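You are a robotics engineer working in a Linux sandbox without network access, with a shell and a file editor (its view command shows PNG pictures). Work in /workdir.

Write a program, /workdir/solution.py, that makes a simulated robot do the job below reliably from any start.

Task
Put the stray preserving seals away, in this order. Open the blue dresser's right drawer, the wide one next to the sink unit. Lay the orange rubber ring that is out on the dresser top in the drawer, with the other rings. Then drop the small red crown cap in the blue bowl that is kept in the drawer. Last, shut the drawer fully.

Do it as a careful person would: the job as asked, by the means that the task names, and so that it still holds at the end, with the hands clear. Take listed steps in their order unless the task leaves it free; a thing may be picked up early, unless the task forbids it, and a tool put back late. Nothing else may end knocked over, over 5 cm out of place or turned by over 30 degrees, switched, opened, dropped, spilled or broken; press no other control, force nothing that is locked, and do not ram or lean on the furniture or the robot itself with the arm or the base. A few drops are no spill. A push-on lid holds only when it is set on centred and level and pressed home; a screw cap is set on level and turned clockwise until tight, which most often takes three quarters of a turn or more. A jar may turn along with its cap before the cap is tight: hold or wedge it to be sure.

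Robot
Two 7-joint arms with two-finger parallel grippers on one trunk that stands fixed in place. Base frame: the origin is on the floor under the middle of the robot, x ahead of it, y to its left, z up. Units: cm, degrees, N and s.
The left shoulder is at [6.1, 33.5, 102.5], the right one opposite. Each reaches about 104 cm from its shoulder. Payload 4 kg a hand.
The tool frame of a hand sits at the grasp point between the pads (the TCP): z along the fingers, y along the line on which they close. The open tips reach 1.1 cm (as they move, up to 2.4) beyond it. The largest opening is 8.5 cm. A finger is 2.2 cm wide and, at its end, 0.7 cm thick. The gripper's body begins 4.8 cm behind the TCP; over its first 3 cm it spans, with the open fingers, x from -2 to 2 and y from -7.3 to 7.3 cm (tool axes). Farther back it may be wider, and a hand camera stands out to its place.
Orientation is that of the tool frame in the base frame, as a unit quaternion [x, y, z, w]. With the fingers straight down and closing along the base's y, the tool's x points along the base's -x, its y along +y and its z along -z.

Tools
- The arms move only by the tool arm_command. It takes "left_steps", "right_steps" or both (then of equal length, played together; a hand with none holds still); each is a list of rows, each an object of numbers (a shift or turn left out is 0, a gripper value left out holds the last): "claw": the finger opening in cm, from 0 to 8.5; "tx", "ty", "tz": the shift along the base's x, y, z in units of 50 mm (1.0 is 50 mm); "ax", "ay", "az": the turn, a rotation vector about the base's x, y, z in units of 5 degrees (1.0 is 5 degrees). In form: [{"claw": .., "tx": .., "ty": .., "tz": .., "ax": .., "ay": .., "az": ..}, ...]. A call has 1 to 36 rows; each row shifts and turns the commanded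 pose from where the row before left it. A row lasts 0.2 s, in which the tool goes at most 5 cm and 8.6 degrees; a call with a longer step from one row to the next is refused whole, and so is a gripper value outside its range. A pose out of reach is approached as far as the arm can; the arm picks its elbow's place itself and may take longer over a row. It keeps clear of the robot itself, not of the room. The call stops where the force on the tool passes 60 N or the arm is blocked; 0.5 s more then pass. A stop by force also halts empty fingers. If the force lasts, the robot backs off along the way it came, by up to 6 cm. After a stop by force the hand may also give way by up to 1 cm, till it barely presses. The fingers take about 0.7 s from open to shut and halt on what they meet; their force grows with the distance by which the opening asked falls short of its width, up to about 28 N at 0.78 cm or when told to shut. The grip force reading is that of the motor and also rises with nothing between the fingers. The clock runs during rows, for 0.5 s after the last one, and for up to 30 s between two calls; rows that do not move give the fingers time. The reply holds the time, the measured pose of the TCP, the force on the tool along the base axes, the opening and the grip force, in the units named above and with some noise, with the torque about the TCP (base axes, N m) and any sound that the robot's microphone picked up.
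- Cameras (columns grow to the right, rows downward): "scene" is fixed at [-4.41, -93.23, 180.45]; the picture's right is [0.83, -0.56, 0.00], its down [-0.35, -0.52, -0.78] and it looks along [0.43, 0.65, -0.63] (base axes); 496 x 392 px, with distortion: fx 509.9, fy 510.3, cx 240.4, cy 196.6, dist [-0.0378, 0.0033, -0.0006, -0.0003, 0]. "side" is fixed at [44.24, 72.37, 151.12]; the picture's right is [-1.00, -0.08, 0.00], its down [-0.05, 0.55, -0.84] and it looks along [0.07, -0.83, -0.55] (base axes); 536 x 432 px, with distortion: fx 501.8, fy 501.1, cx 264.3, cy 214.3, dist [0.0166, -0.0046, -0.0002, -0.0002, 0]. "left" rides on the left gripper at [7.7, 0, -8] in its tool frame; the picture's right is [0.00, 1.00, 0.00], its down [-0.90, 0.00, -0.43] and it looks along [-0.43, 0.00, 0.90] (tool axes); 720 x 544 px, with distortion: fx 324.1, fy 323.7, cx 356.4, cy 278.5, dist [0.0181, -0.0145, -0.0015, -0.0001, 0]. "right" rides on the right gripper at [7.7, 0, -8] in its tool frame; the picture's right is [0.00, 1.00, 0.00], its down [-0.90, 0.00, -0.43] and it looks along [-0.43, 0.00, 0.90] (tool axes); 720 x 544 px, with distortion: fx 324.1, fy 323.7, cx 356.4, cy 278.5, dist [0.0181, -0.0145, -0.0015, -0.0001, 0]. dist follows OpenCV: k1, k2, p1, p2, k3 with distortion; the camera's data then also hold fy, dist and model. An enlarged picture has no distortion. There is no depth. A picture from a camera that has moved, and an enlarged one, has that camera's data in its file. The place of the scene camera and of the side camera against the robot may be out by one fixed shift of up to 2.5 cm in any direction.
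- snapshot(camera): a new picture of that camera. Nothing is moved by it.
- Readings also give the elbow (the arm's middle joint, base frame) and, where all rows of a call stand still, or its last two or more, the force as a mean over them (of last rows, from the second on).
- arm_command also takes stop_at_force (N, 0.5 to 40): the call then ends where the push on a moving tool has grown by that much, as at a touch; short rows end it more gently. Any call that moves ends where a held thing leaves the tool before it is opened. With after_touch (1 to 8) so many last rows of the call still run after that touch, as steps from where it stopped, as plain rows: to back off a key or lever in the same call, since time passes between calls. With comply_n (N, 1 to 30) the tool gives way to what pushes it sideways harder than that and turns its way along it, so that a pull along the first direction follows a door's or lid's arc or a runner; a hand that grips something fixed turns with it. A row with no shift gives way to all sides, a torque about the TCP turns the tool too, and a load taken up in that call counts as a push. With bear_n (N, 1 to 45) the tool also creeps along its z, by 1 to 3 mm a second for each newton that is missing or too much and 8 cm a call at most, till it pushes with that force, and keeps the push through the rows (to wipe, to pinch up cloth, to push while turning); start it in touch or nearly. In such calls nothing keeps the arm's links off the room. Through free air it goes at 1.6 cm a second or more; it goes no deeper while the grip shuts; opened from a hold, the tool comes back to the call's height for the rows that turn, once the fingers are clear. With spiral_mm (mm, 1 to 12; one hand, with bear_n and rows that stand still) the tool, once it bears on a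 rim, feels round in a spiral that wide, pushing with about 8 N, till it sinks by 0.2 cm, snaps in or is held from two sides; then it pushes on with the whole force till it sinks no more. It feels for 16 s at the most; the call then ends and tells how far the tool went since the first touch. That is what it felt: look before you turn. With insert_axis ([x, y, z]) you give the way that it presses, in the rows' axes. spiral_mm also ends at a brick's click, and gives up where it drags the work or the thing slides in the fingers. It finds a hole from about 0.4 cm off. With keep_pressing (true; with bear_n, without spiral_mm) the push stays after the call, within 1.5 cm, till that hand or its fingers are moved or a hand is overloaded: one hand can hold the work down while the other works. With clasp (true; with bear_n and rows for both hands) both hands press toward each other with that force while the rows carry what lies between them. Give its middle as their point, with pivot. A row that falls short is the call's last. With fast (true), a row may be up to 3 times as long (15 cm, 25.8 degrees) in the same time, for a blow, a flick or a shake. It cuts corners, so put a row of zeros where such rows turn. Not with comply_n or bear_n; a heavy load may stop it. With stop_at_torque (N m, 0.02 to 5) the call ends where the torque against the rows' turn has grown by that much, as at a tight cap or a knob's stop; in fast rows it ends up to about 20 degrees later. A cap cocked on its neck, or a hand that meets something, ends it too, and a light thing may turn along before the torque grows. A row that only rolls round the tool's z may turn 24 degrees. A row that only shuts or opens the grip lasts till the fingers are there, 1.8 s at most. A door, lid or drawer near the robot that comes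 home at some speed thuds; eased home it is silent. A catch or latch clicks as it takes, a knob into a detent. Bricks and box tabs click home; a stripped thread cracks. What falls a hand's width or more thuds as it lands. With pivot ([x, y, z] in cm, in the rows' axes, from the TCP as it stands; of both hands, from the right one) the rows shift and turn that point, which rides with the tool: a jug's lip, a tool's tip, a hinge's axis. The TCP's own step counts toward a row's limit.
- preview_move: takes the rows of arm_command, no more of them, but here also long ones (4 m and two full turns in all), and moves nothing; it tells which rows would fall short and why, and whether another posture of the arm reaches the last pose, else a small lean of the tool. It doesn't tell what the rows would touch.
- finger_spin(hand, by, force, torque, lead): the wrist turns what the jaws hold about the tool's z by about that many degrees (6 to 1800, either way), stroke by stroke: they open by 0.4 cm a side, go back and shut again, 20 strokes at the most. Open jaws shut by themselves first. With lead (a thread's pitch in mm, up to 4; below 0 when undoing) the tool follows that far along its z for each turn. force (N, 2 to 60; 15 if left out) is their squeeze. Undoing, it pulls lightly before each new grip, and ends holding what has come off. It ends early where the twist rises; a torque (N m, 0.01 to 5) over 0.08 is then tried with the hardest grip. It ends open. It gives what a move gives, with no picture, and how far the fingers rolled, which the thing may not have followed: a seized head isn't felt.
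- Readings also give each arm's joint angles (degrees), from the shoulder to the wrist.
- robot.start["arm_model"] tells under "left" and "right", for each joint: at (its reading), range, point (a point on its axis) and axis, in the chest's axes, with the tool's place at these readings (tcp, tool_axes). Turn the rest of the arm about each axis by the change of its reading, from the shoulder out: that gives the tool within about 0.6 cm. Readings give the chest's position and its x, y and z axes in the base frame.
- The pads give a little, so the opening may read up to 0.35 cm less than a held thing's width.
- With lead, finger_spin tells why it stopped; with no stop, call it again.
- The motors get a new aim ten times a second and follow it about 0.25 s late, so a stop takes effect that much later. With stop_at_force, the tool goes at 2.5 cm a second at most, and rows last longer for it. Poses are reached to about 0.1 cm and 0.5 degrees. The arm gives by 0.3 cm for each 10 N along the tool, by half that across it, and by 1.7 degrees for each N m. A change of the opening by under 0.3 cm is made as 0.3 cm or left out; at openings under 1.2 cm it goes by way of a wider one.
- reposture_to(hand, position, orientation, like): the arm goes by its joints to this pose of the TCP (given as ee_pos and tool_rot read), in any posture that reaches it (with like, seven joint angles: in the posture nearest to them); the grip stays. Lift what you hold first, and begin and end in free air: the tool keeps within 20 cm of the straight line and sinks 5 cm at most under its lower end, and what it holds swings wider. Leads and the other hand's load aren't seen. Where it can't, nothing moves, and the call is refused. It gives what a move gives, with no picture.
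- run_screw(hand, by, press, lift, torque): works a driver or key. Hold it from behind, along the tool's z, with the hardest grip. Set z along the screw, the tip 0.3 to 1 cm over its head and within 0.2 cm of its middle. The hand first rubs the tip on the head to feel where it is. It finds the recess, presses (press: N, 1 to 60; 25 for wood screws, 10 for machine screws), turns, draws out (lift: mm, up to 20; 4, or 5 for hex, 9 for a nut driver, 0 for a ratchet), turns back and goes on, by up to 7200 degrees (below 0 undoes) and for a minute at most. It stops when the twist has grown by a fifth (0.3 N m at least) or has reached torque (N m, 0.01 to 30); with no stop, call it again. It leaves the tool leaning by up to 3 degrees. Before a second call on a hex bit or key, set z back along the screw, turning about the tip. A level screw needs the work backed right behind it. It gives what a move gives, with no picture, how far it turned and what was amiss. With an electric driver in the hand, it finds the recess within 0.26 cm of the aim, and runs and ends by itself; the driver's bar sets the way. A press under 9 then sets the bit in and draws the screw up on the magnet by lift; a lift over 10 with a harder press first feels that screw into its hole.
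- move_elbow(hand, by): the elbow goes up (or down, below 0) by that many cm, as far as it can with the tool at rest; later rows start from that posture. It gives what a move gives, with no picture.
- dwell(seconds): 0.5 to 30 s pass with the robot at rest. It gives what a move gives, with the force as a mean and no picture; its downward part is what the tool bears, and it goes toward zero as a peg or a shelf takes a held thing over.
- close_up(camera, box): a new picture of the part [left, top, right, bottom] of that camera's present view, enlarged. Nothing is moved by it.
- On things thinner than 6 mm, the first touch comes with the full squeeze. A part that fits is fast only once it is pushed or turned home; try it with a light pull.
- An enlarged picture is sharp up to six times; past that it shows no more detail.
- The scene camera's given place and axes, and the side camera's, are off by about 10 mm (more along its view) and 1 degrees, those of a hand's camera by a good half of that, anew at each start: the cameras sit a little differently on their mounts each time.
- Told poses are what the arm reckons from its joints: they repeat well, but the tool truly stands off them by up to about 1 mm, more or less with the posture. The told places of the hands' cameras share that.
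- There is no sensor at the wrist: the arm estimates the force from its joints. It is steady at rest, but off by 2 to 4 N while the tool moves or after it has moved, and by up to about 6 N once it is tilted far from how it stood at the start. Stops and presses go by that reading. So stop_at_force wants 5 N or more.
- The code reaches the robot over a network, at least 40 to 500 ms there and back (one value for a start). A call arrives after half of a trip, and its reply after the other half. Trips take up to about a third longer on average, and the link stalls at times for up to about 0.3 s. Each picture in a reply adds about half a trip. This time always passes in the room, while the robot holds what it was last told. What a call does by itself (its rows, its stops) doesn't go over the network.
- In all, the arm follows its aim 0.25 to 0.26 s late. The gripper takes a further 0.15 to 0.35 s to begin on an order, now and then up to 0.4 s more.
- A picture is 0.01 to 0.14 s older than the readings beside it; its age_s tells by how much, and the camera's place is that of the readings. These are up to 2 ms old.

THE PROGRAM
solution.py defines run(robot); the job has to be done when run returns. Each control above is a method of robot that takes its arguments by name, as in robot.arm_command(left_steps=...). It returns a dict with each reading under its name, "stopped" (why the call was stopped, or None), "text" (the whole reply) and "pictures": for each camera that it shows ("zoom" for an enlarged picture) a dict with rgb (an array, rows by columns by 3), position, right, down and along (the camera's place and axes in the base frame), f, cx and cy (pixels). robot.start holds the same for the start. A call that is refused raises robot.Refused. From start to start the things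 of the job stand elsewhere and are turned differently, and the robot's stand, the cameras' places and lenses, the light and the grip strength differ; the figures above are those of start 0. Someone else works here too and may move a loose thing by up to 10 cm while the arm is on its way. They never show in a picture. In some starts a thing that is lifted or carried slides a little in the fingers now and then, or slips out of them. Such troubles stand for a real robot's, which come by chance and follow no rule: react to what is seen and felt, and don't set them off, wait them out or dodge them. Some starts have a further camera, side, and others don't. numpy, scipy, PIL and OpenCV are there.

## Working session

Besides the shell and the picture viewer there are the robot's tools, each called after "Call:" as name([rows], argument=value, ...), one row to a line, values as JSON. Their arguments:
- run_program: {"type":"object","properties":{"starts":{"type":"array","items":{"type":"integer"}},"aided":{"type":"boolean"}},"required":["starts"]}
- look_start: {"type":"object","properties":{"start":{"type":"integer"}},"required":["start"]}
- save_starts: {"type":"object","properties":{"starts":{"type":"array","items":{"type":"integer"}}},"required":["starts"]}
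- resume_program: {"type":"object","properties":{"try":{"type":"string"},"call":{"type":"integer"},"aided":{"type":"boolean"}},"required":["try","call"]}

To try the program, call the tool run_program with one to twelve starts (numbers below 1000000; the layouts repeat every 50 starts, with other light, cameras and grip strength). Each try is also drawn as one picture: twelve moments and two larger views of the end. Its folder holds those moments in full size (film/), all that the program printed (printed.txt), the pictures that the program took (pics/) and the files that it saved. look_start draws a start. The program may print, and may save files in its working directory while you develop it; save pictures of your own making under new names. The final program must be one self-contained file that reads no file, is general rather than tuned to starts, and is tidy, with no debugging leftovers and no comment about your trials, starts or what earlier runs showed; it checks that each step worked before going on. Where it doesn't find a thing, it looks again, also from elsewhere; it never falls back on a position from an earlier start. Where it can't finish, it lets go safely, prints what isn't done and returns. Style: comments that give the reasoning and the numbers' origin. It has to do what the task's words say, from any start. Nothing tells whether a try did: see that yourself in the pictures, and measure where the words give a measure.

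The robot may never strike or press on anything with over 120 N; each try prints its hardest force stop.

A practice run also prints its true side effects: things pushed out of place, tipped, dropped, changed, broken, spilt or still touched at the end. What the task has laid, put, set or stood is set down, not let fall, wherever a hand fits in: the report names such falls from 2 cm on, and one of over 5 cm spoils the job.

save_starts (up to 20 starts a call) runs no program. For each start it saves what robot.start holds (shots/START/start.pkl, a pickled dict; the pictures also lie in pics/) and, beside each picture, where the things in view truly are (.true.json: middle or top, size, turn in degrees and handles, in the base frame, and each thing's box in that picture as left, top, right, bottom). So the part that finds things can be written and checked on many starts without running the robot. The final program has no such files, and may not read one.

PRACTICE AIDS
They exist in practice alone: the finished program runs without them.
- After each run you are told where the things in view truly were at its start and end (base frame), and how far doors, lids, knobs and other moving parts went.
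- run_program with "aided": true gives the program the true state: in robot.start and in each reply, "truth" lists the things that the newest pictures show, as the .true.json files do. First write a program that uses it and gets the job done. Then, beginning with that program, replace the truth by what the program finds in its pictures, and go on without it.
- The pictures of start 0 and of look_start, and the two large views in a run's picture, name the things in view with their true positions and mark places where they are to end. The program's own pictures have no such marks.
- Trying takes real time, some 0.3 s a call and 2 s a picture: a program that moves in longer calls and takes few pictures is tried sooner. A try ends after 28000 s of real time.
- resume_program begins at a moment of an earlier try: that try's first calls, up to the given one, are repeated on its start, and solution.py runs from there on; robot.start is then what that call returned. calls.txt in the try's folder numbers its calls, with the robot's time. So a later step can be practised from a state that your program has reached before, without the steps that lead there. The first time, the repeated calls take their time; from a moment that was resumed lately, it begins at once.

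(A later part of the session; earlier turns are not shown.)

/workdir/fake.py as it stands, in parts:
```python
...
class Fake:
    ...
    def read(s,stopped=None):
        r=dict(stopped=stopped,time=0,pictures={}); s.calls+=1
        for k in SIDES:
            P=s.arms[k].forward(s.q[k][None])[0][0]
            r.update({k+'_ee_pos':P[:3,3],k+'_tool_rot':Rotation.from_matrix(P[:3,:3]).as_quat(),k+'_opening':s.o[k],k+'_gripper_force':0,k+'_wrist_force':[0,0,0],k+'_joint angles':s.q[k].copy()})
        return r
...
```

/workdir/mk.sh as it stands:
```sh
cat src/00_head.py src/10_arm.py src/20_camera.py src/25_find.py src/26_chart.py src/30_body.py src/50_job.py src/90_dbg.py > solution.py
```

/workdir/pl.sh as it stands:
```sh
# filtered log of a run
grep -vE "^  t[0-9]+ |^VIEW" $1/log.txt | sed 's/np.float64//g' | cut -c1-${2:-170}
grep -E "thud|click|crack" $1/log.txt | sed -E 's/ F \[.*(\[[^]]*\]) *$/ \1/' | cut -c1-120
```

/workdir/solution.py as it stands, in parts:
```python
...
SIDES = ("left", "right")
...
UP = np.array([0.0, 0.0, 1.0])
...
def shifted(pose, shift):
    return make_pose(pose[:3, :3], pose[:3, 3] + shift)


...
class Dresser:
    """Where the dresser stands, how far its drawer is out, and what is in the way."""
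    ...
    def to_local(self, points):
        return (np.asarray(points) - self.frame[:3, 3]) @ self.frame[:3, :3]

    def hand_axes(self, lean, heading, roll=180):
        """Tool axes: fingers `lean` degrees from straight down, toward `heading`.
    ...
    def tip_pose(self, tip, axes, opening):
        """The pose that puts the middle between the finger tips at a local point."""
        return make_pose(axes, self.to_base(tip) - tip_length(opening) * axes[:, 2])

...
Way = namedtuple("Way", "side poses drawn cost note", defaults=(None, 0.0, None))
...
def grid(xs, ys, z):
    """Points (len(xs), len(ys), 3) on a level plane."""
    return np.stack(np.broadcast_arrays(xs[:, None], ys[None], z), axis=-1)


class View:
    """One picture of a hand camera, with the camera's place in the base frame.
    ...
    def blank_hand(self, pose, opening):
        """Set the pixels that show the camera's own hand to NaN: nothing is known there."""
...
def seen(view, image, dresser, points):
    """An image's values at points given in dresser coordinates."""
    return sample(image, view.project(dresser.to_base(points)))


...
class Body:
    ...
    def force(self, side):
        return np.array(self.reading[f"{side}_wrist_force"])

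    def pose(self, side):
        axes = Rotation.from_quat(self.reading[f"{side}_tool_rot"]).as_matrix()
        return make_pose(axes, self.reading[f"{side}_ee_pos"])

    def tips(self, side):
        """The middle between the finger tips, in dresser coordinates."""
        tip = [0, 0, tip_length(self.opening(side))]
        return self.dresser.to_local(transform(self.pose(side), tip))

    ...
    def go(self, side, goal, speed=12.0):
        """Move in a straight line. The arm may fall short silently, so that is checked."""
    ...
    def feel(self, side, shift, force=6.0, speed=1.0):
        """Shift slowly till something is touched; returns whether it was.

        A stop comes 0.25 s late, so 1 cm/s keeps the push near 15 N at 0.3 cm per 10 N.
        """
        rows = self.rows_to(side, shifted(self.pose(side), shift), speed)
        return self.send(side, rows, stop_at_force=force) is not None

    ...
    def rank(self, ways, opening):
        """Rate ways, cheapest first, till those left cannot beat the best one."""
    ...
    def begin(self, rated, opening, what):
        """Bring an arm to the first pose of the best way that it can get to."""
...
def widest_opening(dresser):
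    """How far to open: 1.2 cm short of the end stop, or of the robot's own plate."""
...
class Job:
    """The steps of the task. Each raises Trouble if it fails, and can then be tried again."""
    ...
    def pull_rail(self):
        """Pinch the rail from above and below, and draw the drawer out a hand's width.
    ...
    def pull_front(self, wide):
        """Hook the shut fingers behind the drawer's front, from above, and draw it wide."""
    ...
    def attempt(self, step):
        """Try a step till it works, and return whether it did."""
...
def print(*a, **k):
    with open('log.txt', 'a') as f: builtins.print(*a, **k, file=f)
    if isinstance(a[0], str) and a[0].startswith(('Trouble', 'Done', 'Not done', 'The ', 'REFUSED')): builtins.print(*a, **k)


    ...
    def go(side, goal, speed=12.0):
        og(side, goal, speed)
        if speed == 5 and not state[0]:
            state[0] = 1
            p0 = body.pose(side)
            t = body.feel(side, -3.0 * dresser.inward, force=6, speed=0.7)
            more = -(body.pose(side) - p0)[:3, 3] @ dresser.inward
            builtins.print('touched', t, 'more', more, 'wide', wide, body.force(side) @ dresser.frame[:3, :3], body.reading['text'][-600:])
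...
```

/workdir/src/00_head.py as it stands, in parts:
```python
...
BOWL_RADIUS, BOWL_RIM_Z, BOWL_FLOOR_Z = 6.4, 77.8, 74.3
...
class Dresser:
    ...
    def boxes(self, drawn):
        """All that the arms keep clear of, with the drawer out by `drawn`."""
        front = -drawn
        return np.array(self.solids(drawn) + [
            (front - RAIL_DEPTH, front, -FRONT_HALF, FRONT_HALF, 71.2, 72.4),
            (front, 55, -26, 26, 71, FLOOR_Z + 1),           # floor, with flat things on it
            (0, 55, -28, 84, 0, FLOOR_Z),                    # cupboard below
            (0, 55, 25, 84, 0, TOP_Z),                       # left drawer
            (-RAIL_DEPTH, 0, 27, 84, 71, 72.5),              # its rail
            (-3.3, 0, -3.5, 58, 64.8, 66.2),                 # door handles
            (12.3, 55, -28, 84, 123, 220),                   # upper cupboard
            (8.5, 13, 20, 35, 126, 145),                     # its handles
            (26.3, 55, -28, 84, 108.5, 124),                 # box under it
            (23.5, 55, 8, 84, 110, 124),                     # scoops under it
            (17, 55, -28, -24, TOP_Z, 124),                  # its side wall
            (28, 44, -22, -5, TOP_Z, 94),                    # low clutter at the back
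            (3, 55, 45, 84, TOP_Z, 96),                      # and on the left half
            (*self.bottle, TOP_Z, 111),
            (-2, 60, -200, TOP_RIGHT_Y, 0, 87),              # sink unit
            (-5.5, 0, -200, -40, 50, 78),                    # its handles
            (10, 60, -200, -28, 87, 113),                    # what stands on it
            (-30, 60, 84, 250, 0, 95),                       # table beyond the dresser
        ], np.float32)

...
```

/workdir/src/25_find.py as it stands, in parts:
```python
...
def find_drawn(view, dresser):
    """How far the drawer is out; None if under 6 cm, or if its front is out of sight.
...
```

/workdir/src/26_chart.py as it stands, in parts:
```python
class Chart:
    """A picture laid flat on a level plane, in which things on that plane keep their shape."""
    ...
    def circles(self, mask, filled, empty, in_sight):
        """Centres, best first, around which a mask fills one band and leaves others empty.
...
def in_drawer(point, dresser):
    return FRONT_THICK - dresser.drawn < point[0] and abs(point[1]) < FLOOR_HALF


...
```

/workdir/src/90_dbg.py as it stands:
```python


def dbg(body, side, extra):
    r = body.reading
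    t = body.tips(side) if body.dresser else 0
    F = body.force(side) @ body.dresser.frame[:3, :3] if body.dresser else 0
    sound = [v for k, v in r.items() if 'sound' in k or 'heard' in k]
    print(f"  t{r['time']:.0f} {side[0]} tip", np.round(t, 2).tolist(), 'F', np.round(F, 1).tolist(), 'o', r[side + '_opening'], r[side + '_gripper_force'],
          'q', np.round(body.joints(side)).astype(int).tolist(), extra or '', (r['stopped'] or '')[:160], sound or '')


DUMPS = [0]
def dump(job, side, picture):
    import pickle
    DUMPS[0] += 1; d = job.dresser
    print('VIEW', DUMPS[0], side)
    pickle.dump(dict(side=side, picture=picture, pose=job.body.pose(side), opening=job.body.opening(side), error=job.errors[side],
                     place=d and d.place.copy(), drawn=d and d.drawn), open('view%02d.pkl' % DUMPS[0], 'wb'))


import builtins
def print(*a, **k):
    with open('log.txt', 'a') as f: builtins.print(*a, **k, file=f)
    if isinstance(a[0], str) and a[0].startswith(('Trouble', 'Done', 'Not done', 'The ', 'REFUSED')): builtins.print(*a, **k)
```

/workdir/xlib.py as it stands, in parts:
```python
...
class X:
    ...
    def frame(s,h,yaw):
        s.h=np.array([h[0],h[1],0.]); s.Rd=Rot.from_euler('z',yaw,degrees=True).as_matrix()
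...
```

View /workdir/v/m1.png

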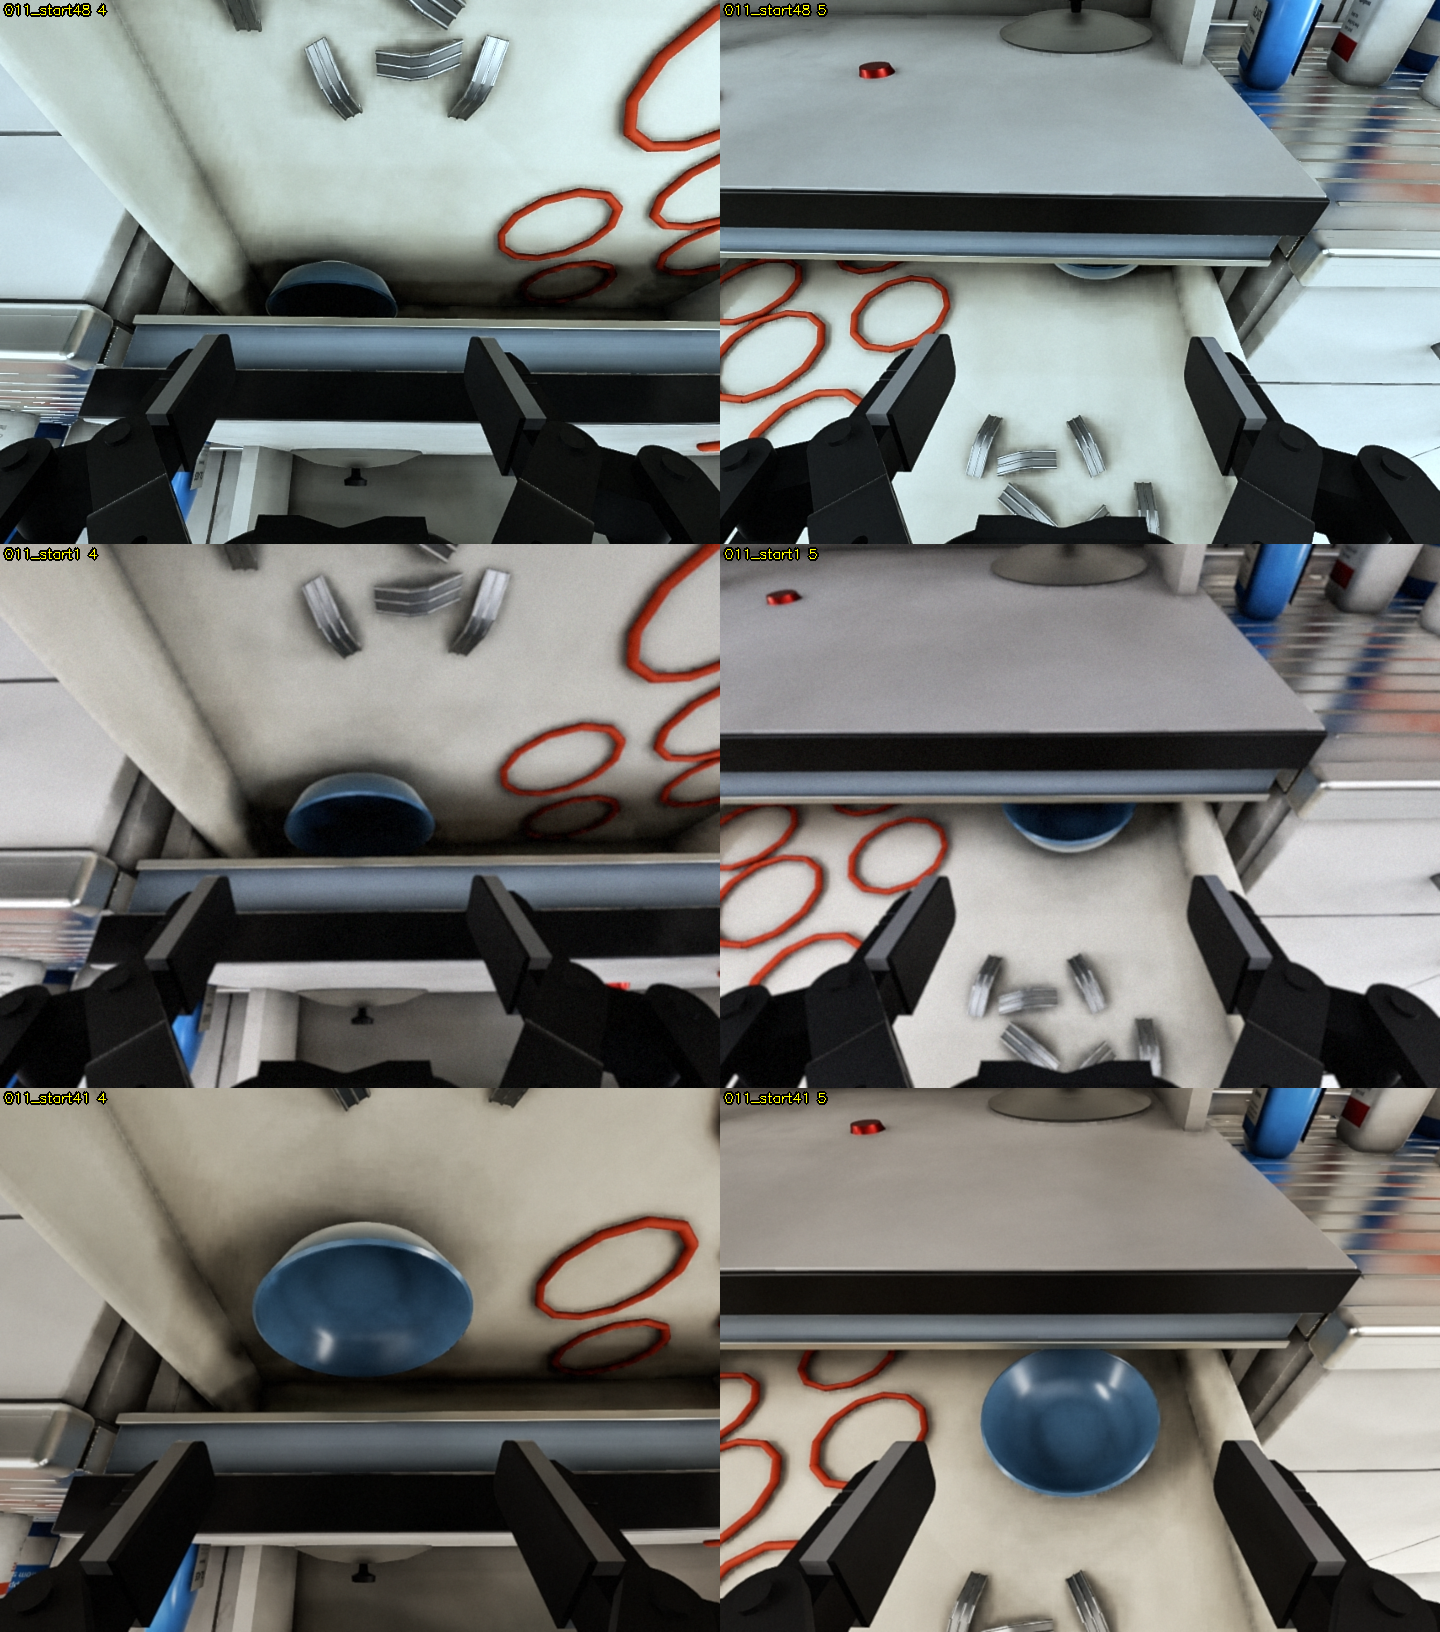

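```bash
cd /workdir && sh mk.sh && cat > lib.py <<'EOF'
import pickle, numpy as np, builtins
G={}; exec(open('solution.py').read(),G); G['print']=builtins.print
globals().update({k:v for k,v in G.items() if not k.startswith('__') and k!='print'})
def load(run,n):
    d=pickle.load(open(f'runs/{run}/view{n:02d}.pkl','rb'))
    v=View(d['picture'],d['error']).blank_hand(d['pose'],d['opening'])
    dr=None
    if d['place'] is not None:
        dr=Dresser(*d['place']); dr.drawn=d['drawn']
    return v,dr,d
EOF
cat > t10.py <<'EOF'
from lib import *
import matplotlib; matplotlib.use('Agg'); import matplotlib.pyplot as plt
fig,ax=plt.subplots(3,1,figsize=(11,11))
for k,run in enumerate(('011_start48','011_start1','011_start41')):
  for n in (3,4,5):
    v,dr,d=load(run,n)
    print(run,n,np.round(dr.to_local(v.position),1))
    zs=np.arange(80,91,0.02)
    for x in (-0.3,):
        p=np.nanmean(seen(v,v.light,dr,np.stack(np.broadcast_arrays(x,np.arange(-8,-2.)[:,None],zs[None]),-1)),0)
        ax[k].plot(zs,p,label=f'{n} eye {np.round(dr.to_local(v.position),1)}')
  ax[k].legend(); ax[k].grid(); ax[k].set_xticks(np.arange(80,91,.5))
plt.tight_layout(); plt.savefig('v/p.png',dpi=80)
EOF
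python t10.py
```

```text
Traceback (most recent call last):
  File "/workdir/t10.py", line 2, in <module>
    import matplotlib; matplotlib.use('Agg'); import matplotlib.pyplot as plt
    ^^^^^^^^^^^^^^^^^
ModuleNotFoundError: No module named 'matplotlib'
```

```bash
cd /workdir && cat > t10.py <<'EOF'
from lib import *
from scipy.signal import find_peaks
for k,run in enumerate(('011_start48','011_start1','011_start41')):
  for n in (3,4,5):
    v,dr,d=load(run,n)
    zs=np.arange(80,91,0.02)
    p=np.nanmean(seen(v,v.light+v.blue*.5,dr,np.stack(np.broadcast_arrays(-0.3,np.arange(-8,-2.)[:,None],zs[None]),-1)),0)
    g=np.nan_to_num(p[6:]-p[:-6]); pk,_=find_peaks(np.abs(g),height=0.06,distance=10)
    print(run,n,np.round(dr.to_local(v.position),1),[(round(zs[i+3],2),round(g[i],2)) for i in pk])
EOF
python t10.py 2>&1 | sed 's/np.float64//g; s/np.float32//g'
python - <<'EOF'
import pickle,cv2,numpy as np
a=pickle.load(open('/workdir/runs/011_start41/view04.pkl','rb'))['picture']['rgb'][...,::-1]
b=pickle.load(open('/workdir/runs/011_start41/view05.pkl','rb'))['picture']['rgb'][...,::-1]
A=cv2.resize(a[290:440,20:220],None,fx=4,fy=4,interpolation=cv2.INTER_CUBIC)[::-1,::-1]; B=cv2.resize(b[160:310,480:680],None,fx=4,fy=4,interpolation=cv2.INTER_CUBIC)
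cv2.imwrite('/workdir/v/p.png',np.hstack([A,B]))
EOF
```

```text
/workdir/t10.py:7: RuntimeWarning: Mean of empty slice
  p=np.nanmean(seen(v,v.light+v.blue*.5,dr,np.stack(np.broadcast_arrays(-0.3,np.arange(-8,-2.)[:,None],zs[None]),-1)),0)
011_start48 3 [-2.040e+01 -1.000e-01  1.133e+02] [((83.8), (-0.21)), ((84.22), (0.19)), ((85.5), (-0.62)), ((87.78), (0.22)), ((88.0), (-0.26)), ((88.22), (0.91))]
011_start48 4 [-18.8 -13.8  90.8] [((80.42), (-0.19)), ((81.48), (-0.09)), ((81.92), (-0.14)), ((82.24), (0.18)), ((82.44), (0.14)), ((83.02), (0.9)), ((83.62), (-0.47)), ((84.02), (0.11)), ((85.1), (-0.06)), ((85.96), (-0.15)), ((86.34), (-0.98)), ((88.54), (0.09)), ((88.86), (1.34)), ((90.38), (-0.73))]
011_start48 5 [-16.1 -14.2  99. ] [((80.88), (-0.07)), ((81.44), (0.07)), ((83.04), (0.28)), ((83.68), (-0.37)), ((83.96), (0.24)), ((85.28), (-0.06)), ((85.84), (-0.76)), ((88.26), (0.49)), ((88.56), (1.03))]
011_start1 3 [-20.4   0.3 114.1] [((81.7), (-0.08)), ((82.6), (0.13)), ((83.36), (-0.27)), ((83.82), (0.24)), ((84.96), (-0.67)), ((87.34), (0.22)), ((87.58), (-0.32)), ((87.82), (0.79))]
011_start1 4 [-18.7 -13.8  90.8] [((80.16), (-0.11)), ((80.46), (-0.08)), ((81.24), (-0.08)), ((81.66), (-0.12)), ((82.06), (0.1)), ((82.3), (0.13)), ((82.74), (0.78)), ((83.22), (0.12)), ((83.42), (-0.26)), ((83.68), (0.12)), ((85.04), (-0.06)), ((85.52), (-0.11)), ((85.78), (-0.16)), ((86.1), (-0.24)), ((87.34), (0.08)), ((87.84), (0.1)), ((88.1), (-0.15)), ((88.42), (-0.1)), ((88.66), (1.25)), ((90.2), (-0.63))]
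011_start1 5 [-16.  -14.2  98.8] [((80.84), (-0.06)), ((82.92), (0.23)), ((83.6), (-0.2)), ((83.88), (0.17)), ((85.78), (-0.72)), ((88.08), (0.38)), ((88.4), (0.74))]
011_start41 3 [-23.3   0.4 115.3] [((82.98), (0.09)), ((83.42), (-0.21)), ((83.72), (0.15)), ((85.18), (-0.5)), ((87.36), (0.14)), ((87.9), (0.58))]
011_start41 4 [-17.1 -14.   89.6] [((80.42), (-0.17)), ((80.76), (-0.21)), ((81.3), (0.2)), ((81.94), (0.14)), ((82.62), (0.09)), ((82.88), (0.64)), ((83.5), (-0.47)), ((83.9), (0.1)), ((85.14), (-0.07)), ((85.64), (-0.16)), ((86.12), (0.48)), ((86.32), (-1.22)), ((88.0), (-0.09)), ((88.34), (-0.09)), ((88.82), (1.5)), ((89.14), (-0.07)), ((89.42), (-0.82)), ((90.44), (0.07))]
011_start41 5 [-14.5 -14.1  97.4] [((81.94), (-0.07)), ((82.46), (-0.07)), ((82.78), (0.4)), ((83.22), (0.1)), ((83.46), (-0.34)), ((83.74), (0.19)), ((85.14), (-0.07)), ((85.62), (-0.82)), ((88.06), (0.54)), ((88.36), (1.07))]
```

View /workdir/v/p.png

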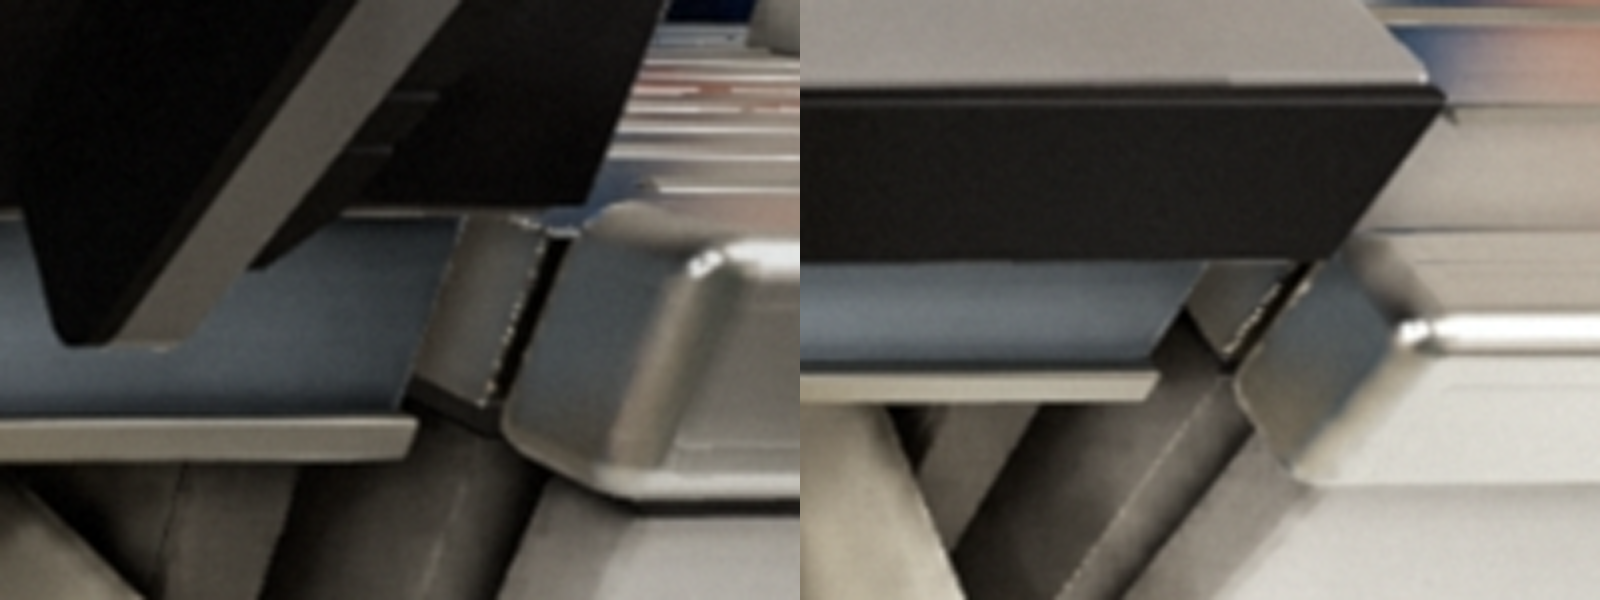

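```bash
cd /workdir && cat > t11.py <<'EOF'
from lib import *
import cv2
rows=[]
for run,tr in (('011_start48',(10.9,-16.1)),('011_start1',(6.7,-13.6)),('011_start41',(-0.9,-13.7))):
  ims=[]
  for n in (3,4,5):
    v,dr,d=load(run,n)
    if n==3: dr.drawn=find_drawn(v,dr)
    c=Chart(v,dr,BOWL_RIM_Z)
    b=seen(v,v.blue,dr,c.points); b[~c.known]=np.nan
    im=np.dstack([np.nan_to_num(b)*500+60,np.nan_to_num(c.light-2.4)*70,c.blue*255]); im=np.clip(im,0,255).astype(np.uint8)
    cx=(np.array(tr)-[-40,-30])/c.CELL
    cv2.circle(im,(int(cx[1]),int(cx[0])),int(6.4/c.CELL),(255,255,255),1)
    im=im[200:400,:220][::-1,::-1]
    ims.append(cv2.resize(im,None,fx=2,fy=2,interpolation=cv2.INTER_NEAREST))
    inside, outside = (BOWL_RADIUS - 1.2, BOWL_RADIUS), (BOWL_RADIUS, BOWL_RADIUS + 1.2)
    print(run,n,tr,[np.round(x[:2],1).tolist() for x in c.circles(c.blue,inside,[outside],0.2) if in_drawer(x,dr)])
  rows.append(np.hstack(ims))
cv2.imwrite('v/p.png',np.vstack(rows))
EOF
python t11.py 2>&1 | grep -v DRAWN
```

```text
011_start48 3 (10.9, -16.1) []
011_start48 4 (10.9, -16.1) []
011_start48 5 (10.9, -16.1) []
011_start1 3 (6.7, -13.6) [[6.1, -13.5]]
011_start1 4 (6.7, -13.6) [[5.5, -13.5]]
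011_start1 5 (6.7, -13.6) [[6.3, -13.7]]
011_start41 3 (-0.9, -13.7) [[-1.4, -13.6]]
011_start41 4 (-0.9, -13.7) [[-1.1, -13.7]]
011_start41 5 (-0.9, -13.7) [[-1.3, -13.7]]
```

View /workdir/v/p.png

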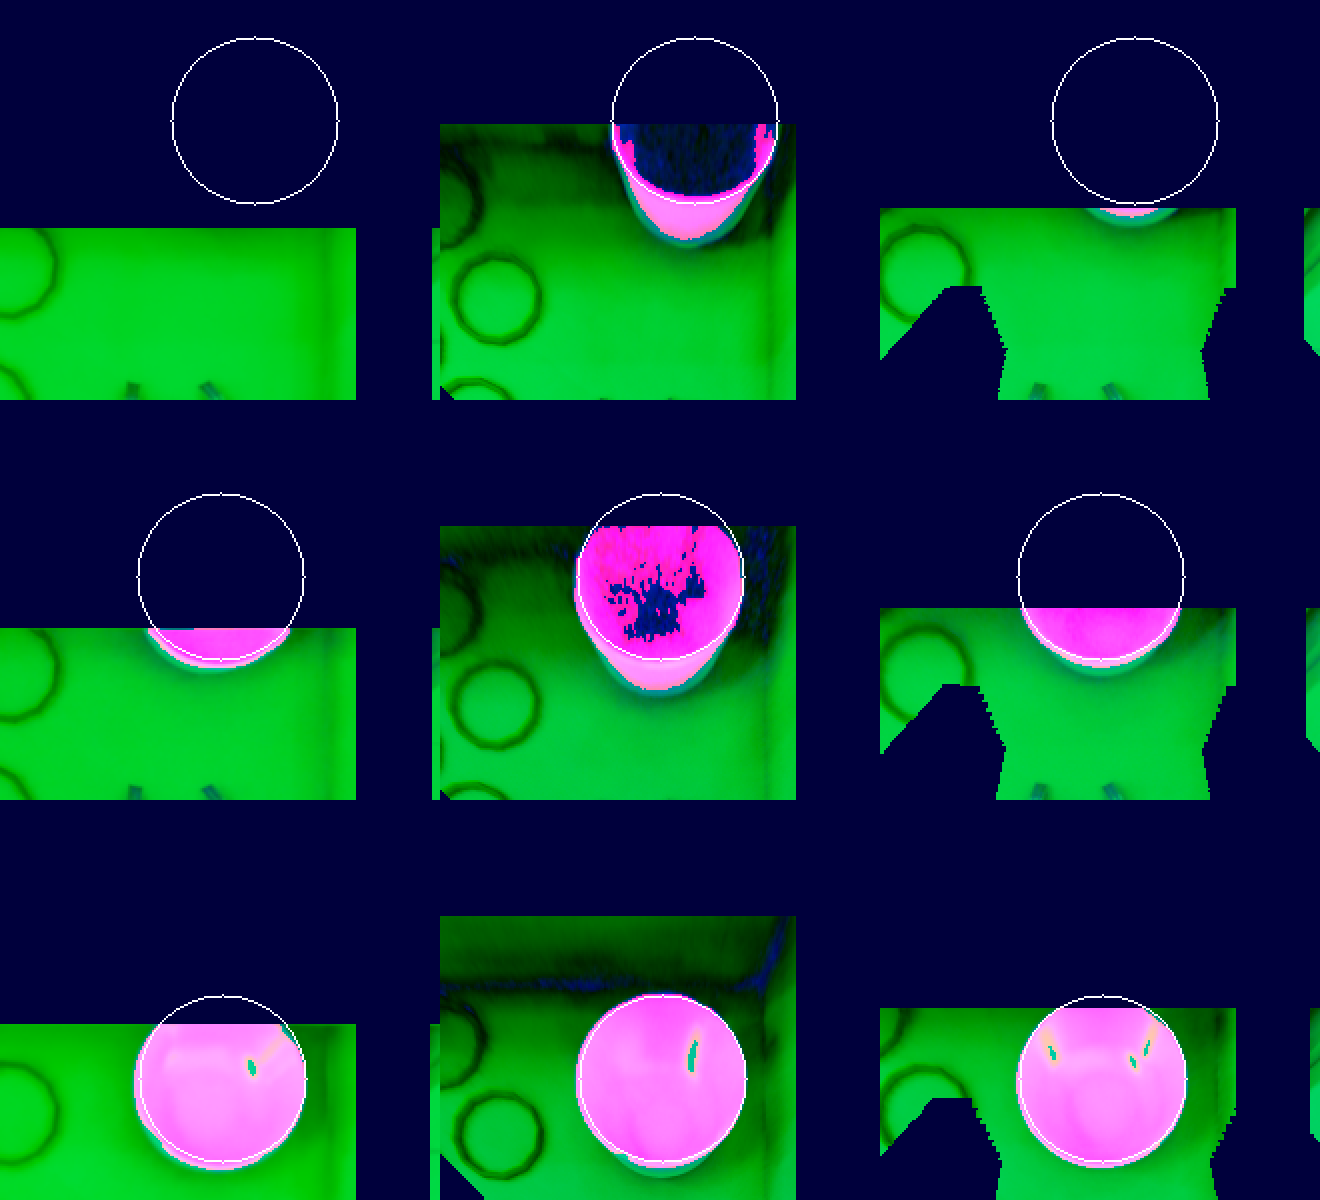

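```bash
cd /workdir && sh mk.sh && cat >> solution.py <<'EOF'


def run(robot):
    job = Job(robot)
    job.attempt(job.find_dresser)
    body, dresser = job.body, job.dresser
    job.pull_rail()
    job.pull_front(widest_opening(dresser))
    P = builtins.print
    L = 72
    axes = dresser.hand_axes(L, 0)
    def at(x, z): return dresser.tip_pose([x, 2, z], axes, 3.0)
    way = body.begin(body.rank([Way(s, [at(-8, 84), at(0, 80)]) for s in SIDES], 3.0), 3.0, 'probe')
    side = way.side
    s, c = np.sin(np.radians(L)), np.cos(np.radians(L))
    for x in (1, 2, 3, 3.6, 4.2, 5, 5.6, 6.2, 6.8):
        z0 = 82.9 - (2.7 + (x + 0.3) * c) / s
        if body.feel(side, at(x, z0)[:3, 3] - body.pose(side)[:3, 3], force=7, speed=1.5):
            P('blocked going to', x, z0, np.round(body.tips(side), 2), np.round(body.force(side) @ dresser.frame[:3, :3], 1), body.reading[side + '_wrist_torque'])
            body.go(side, shifted(body.pose(side), -1.5 * axes[:, 2]))
            break
        t = body.feel(side, 2.5 * UP, force=5, speed=0.5)
        tip = body.tips(side); d = np.array([-0.3 - tip[0], 82.9 - tip[2]])
        P(x, t, np.round(tip, 2), 'back %.2f across %.2f' % (d @ [-s, c], d @ [c, s]), np.round(body.force(side) @ dresser.frame[:3, :3], 1))
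        body.go(side, at(x, z0), 3)
    body.go(side, at(-8, 84), 4)
    # wrist radius on the drawer front
    for x in (-3, -6):
        body.go(side, at(x, 82), 4)
        t = body.feel(side, -4.5 * UP, force=5, speed=0.5)
        tip = body.tips(side); d = np.array([-dresser.drawn + 1.6 - tip[0], 82.6 - tip[2]])
        P('down', x, t, np.round(tip, 2), 'back %.2f across %.2f' % (d @ [-s, c], d @ [c, s]), np.round(body.force(side) @ dresser.frame[:3, :3], 1))
        body.go(side, at(x, 82), 4)
    body.go(side, at(-8, 84), 4)
EOF
```

```text
(no output)
```

Call:
run_program(starts=[2], aided=true)

```text
start 2: the program ran to its end; ended at 174 s after 71 calls; force stops 0; side effects: none; picture: runs/012_start2/film.png
truly, at the start (base frame, cm): dresser right drawer middle [89.5, 0.8, 75.0], slid to 0.0 (shut 0.0, open 32.2); rubber jar ring middle [93.6, 24.0, 89.3], turned 122.0 degrees; red crown cap middle [93.0, 0.6, 89.3], turned 155.0 degrees
truly, at the end (base frame, cm): dresser right drawer middle [58.3, 0.9, 75.0], slid to 31.27 (shut 0.0, open 32.2); rubber jar ring middle [93.6, 24.0, 89.3], turned 122.0 degrees; dresser right drawer top [65.0, 0.8, 73.6], turned -90.0 degrees; red crown cap middle [93.0, 0.6, 89.3], turned 155.0 degrees; kernel bowl middle [68.0, -12.6, 75.7], turned 173.0 degrees; rubber jar ring middle [68.9, 3.4, 73.9], turned 128.0 degrees; rubber jar ring middle [56.8, 5.7, 73.9], turned -42.0 degrees; rubber jar ring middle [64.3, 13.2, 73.9], turned -169.0 degrees; jar spring clip middle [57.4, -6.8, 74.0], turned 168.0 degrees; jar spring clip middle [56.2, -9.9, 74.0], turned 97.0 degrees; rubber jar ring middle [78.0, 9.4, 73.9], turned 117.0 degrees; jar spring clip middle [53.5, -10.2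, 74.0], turned 56.0 degrees; rubber jar ring middle [71.3, 19.3, 73.9], turned 45.0 degrees; jar spring clip middle [50.0, -9.8, 74.0], turned 24.0 degrees
truly, parts that move: dresser right drawer slides from 0 (shut) to 322 (open) mm: 0 at the start, 0 to 312.7 on the way, 312.7 at the end; dresser right door turns from 0 (shut) to 95 (open) degrees: 0 at the start, 0 to 0 on the way, -0 at the end; sink drawer slides from 0 (shut) to 334 (open) mm: 0 at the start, 0 to 0 on the way, 0 at the end; glass cleaner trigger turns from 0 (shut) to 22 (open) degrees: -0 at the start, -0 to -0 on the way, -0 at the end
1 True [ 1.22  1.97 81.23] back 1.96 across 1.11 [ 3.4 -0.4 -6. ]
2 True [ 1.95  1.95 81.01] back 2.72 across 1.11 [ 1.2  2.3 -3.6]
3 True [ 2.97  1.95 80.66] back 3.80 across 1.11 [ 2.6 -0.1 -3.7]
3.6 True [ 3.58  1.98 80.17] back 4.53 across 1.40 [ 0.8 -1.6 -5. ]
4.2 True [ 4.23  2.02 79.65] back 5.31 across 1.69 [ 2.6  3.1 -5. ]
5 True [ 4.97  1.99 79.77] back 5.98 across 1.35 [ 2.4  0.8 -5.5]
5.6 True [ 5.55  2.03 79.23] back 6.70 across 1.68 [ 2.9  1.7 -3.8]
6.2 True [ 6.17  1.98 78.91] back 7.39 across 1.79 [ 1.4  0.3 -4.6]
6.8 True [ 6.79  2.05 78.7 ] back 8.04 across 1.81 [ 1.5  2.  -3.6]
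down -3 False [-3.08  2.03 77.3 ] back 26.67 across -3.09 [ 1.  -0.4 -1.7]
down -6 False [-5.51  2.03 78.93] back 23.86 across -3.89 [ 1.9 -0.7 -2.1]
```

```bash
cd /workdir && tail -14 runs/012_start2/log.txt | cut -c1-220; ls runs/012_start2/film
```

```text
  t134 l tip [6.79, 2.06, 77.79] F [2.1, 1.0, -1.2] o 3.01 0.0 q [63, 83, 53, 86, 144, 23, 145] {'stop_at_force': 7}  
  t137 l tip [6.79, 2.05, 78.7] F [1.5, 2.0, -3.6] o 3.01 0.0 q [63, 82, 53, 86, 144, 23, 145] {'stop_at_force': 5} stopped in row 12 (left hand): the force on the tool changed by as much as was asked; the commanded pose
  t138 l tip [6.77, 1.89, 77.78] F [0.0, 0.1, -0.3] o 3.01 0.1 q [64, 83, 53, 85, 144, 23, 146]   
  t143 l tip [-7.86, 2.02, 84.07] F [1.4, 0.6, -3.0] o 3.01 0.0 q [80, 71, 52, 112, 143, 30, 144]   
  t145 l tip [-3.02, 2.02, 81.87] F [2.5, 0.8, -3.8] o 3.01 0.0 q [74, 75, 52, 104, 144, 28, 145]   
  t153 l tip [-3.1, 2.02, 78.37] F [3.2, 0.7, -1.0] o 3.01 0.2 q [74, 80, 50, 102, 141, 30, 144] {'stop_at_force': 5}  
  t156 l tip [-3.08, 2.03, 77.3] F [1.0, -0.4, -1.7] o 3.01 0.1 q [74, 81, 50, 102, 140, 30, 144] {'stop_at_force': 5}  
  t158 l tip [-3.0, 2.09, 82.07] F [1.6, 0.9, -3.4] o 3.01 0.1 q [74, 75, 52, 104, 144, 28, 145]   
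  t159 l tip [-6.03, 1.88, 82.0] F [3.5, 1.5, -2.1] o 3.01 0.2 q [78, 74, 51, 108, 142, 30, 144]   
  t167 l tip [-5.98, 1.93, 78.5] F [1.3, -0.4, -0.3] o 3.01 0.1 q [77, 79, 50, 106, 140, 32, 143] {'stop_at_force': 5}  
  t170 l tip [-5.51, 2.03, 78.93] F [1.9, -0.7, -2.1] o 3.01 0.1 q [77, 80, 50, 106, 138, 32, 143] {'stop_at_force': 5}  
  t171 l tip [-6.51, 1.85, 80.4] F [1.3, 0.9, -2.2] o 3.01 0.0 q [78, 76, 50, 108, 142, 30, 145]   
  t173 l tip [-5.98, 2.02, 82.01] F [1.6, 0.2, -4.5] o 3.01 0.1 q [77, 74, 51, 109, 143, 31, 144]   
  t174 l tip [-8.04, 2.03, 83.99] F [2.6, 0.1, -3.1] o 3.01 0.0 q [81, 72, 52, 112, 142, 30, 145]   
00_0s.png
01_13s.png
02_24s.png
03_43s.png
04_58s.png
05_70s.png
06_87s.png
07_101s.png
08_114s.png
09_134s.png
10_153s.png
11_174s.png
```

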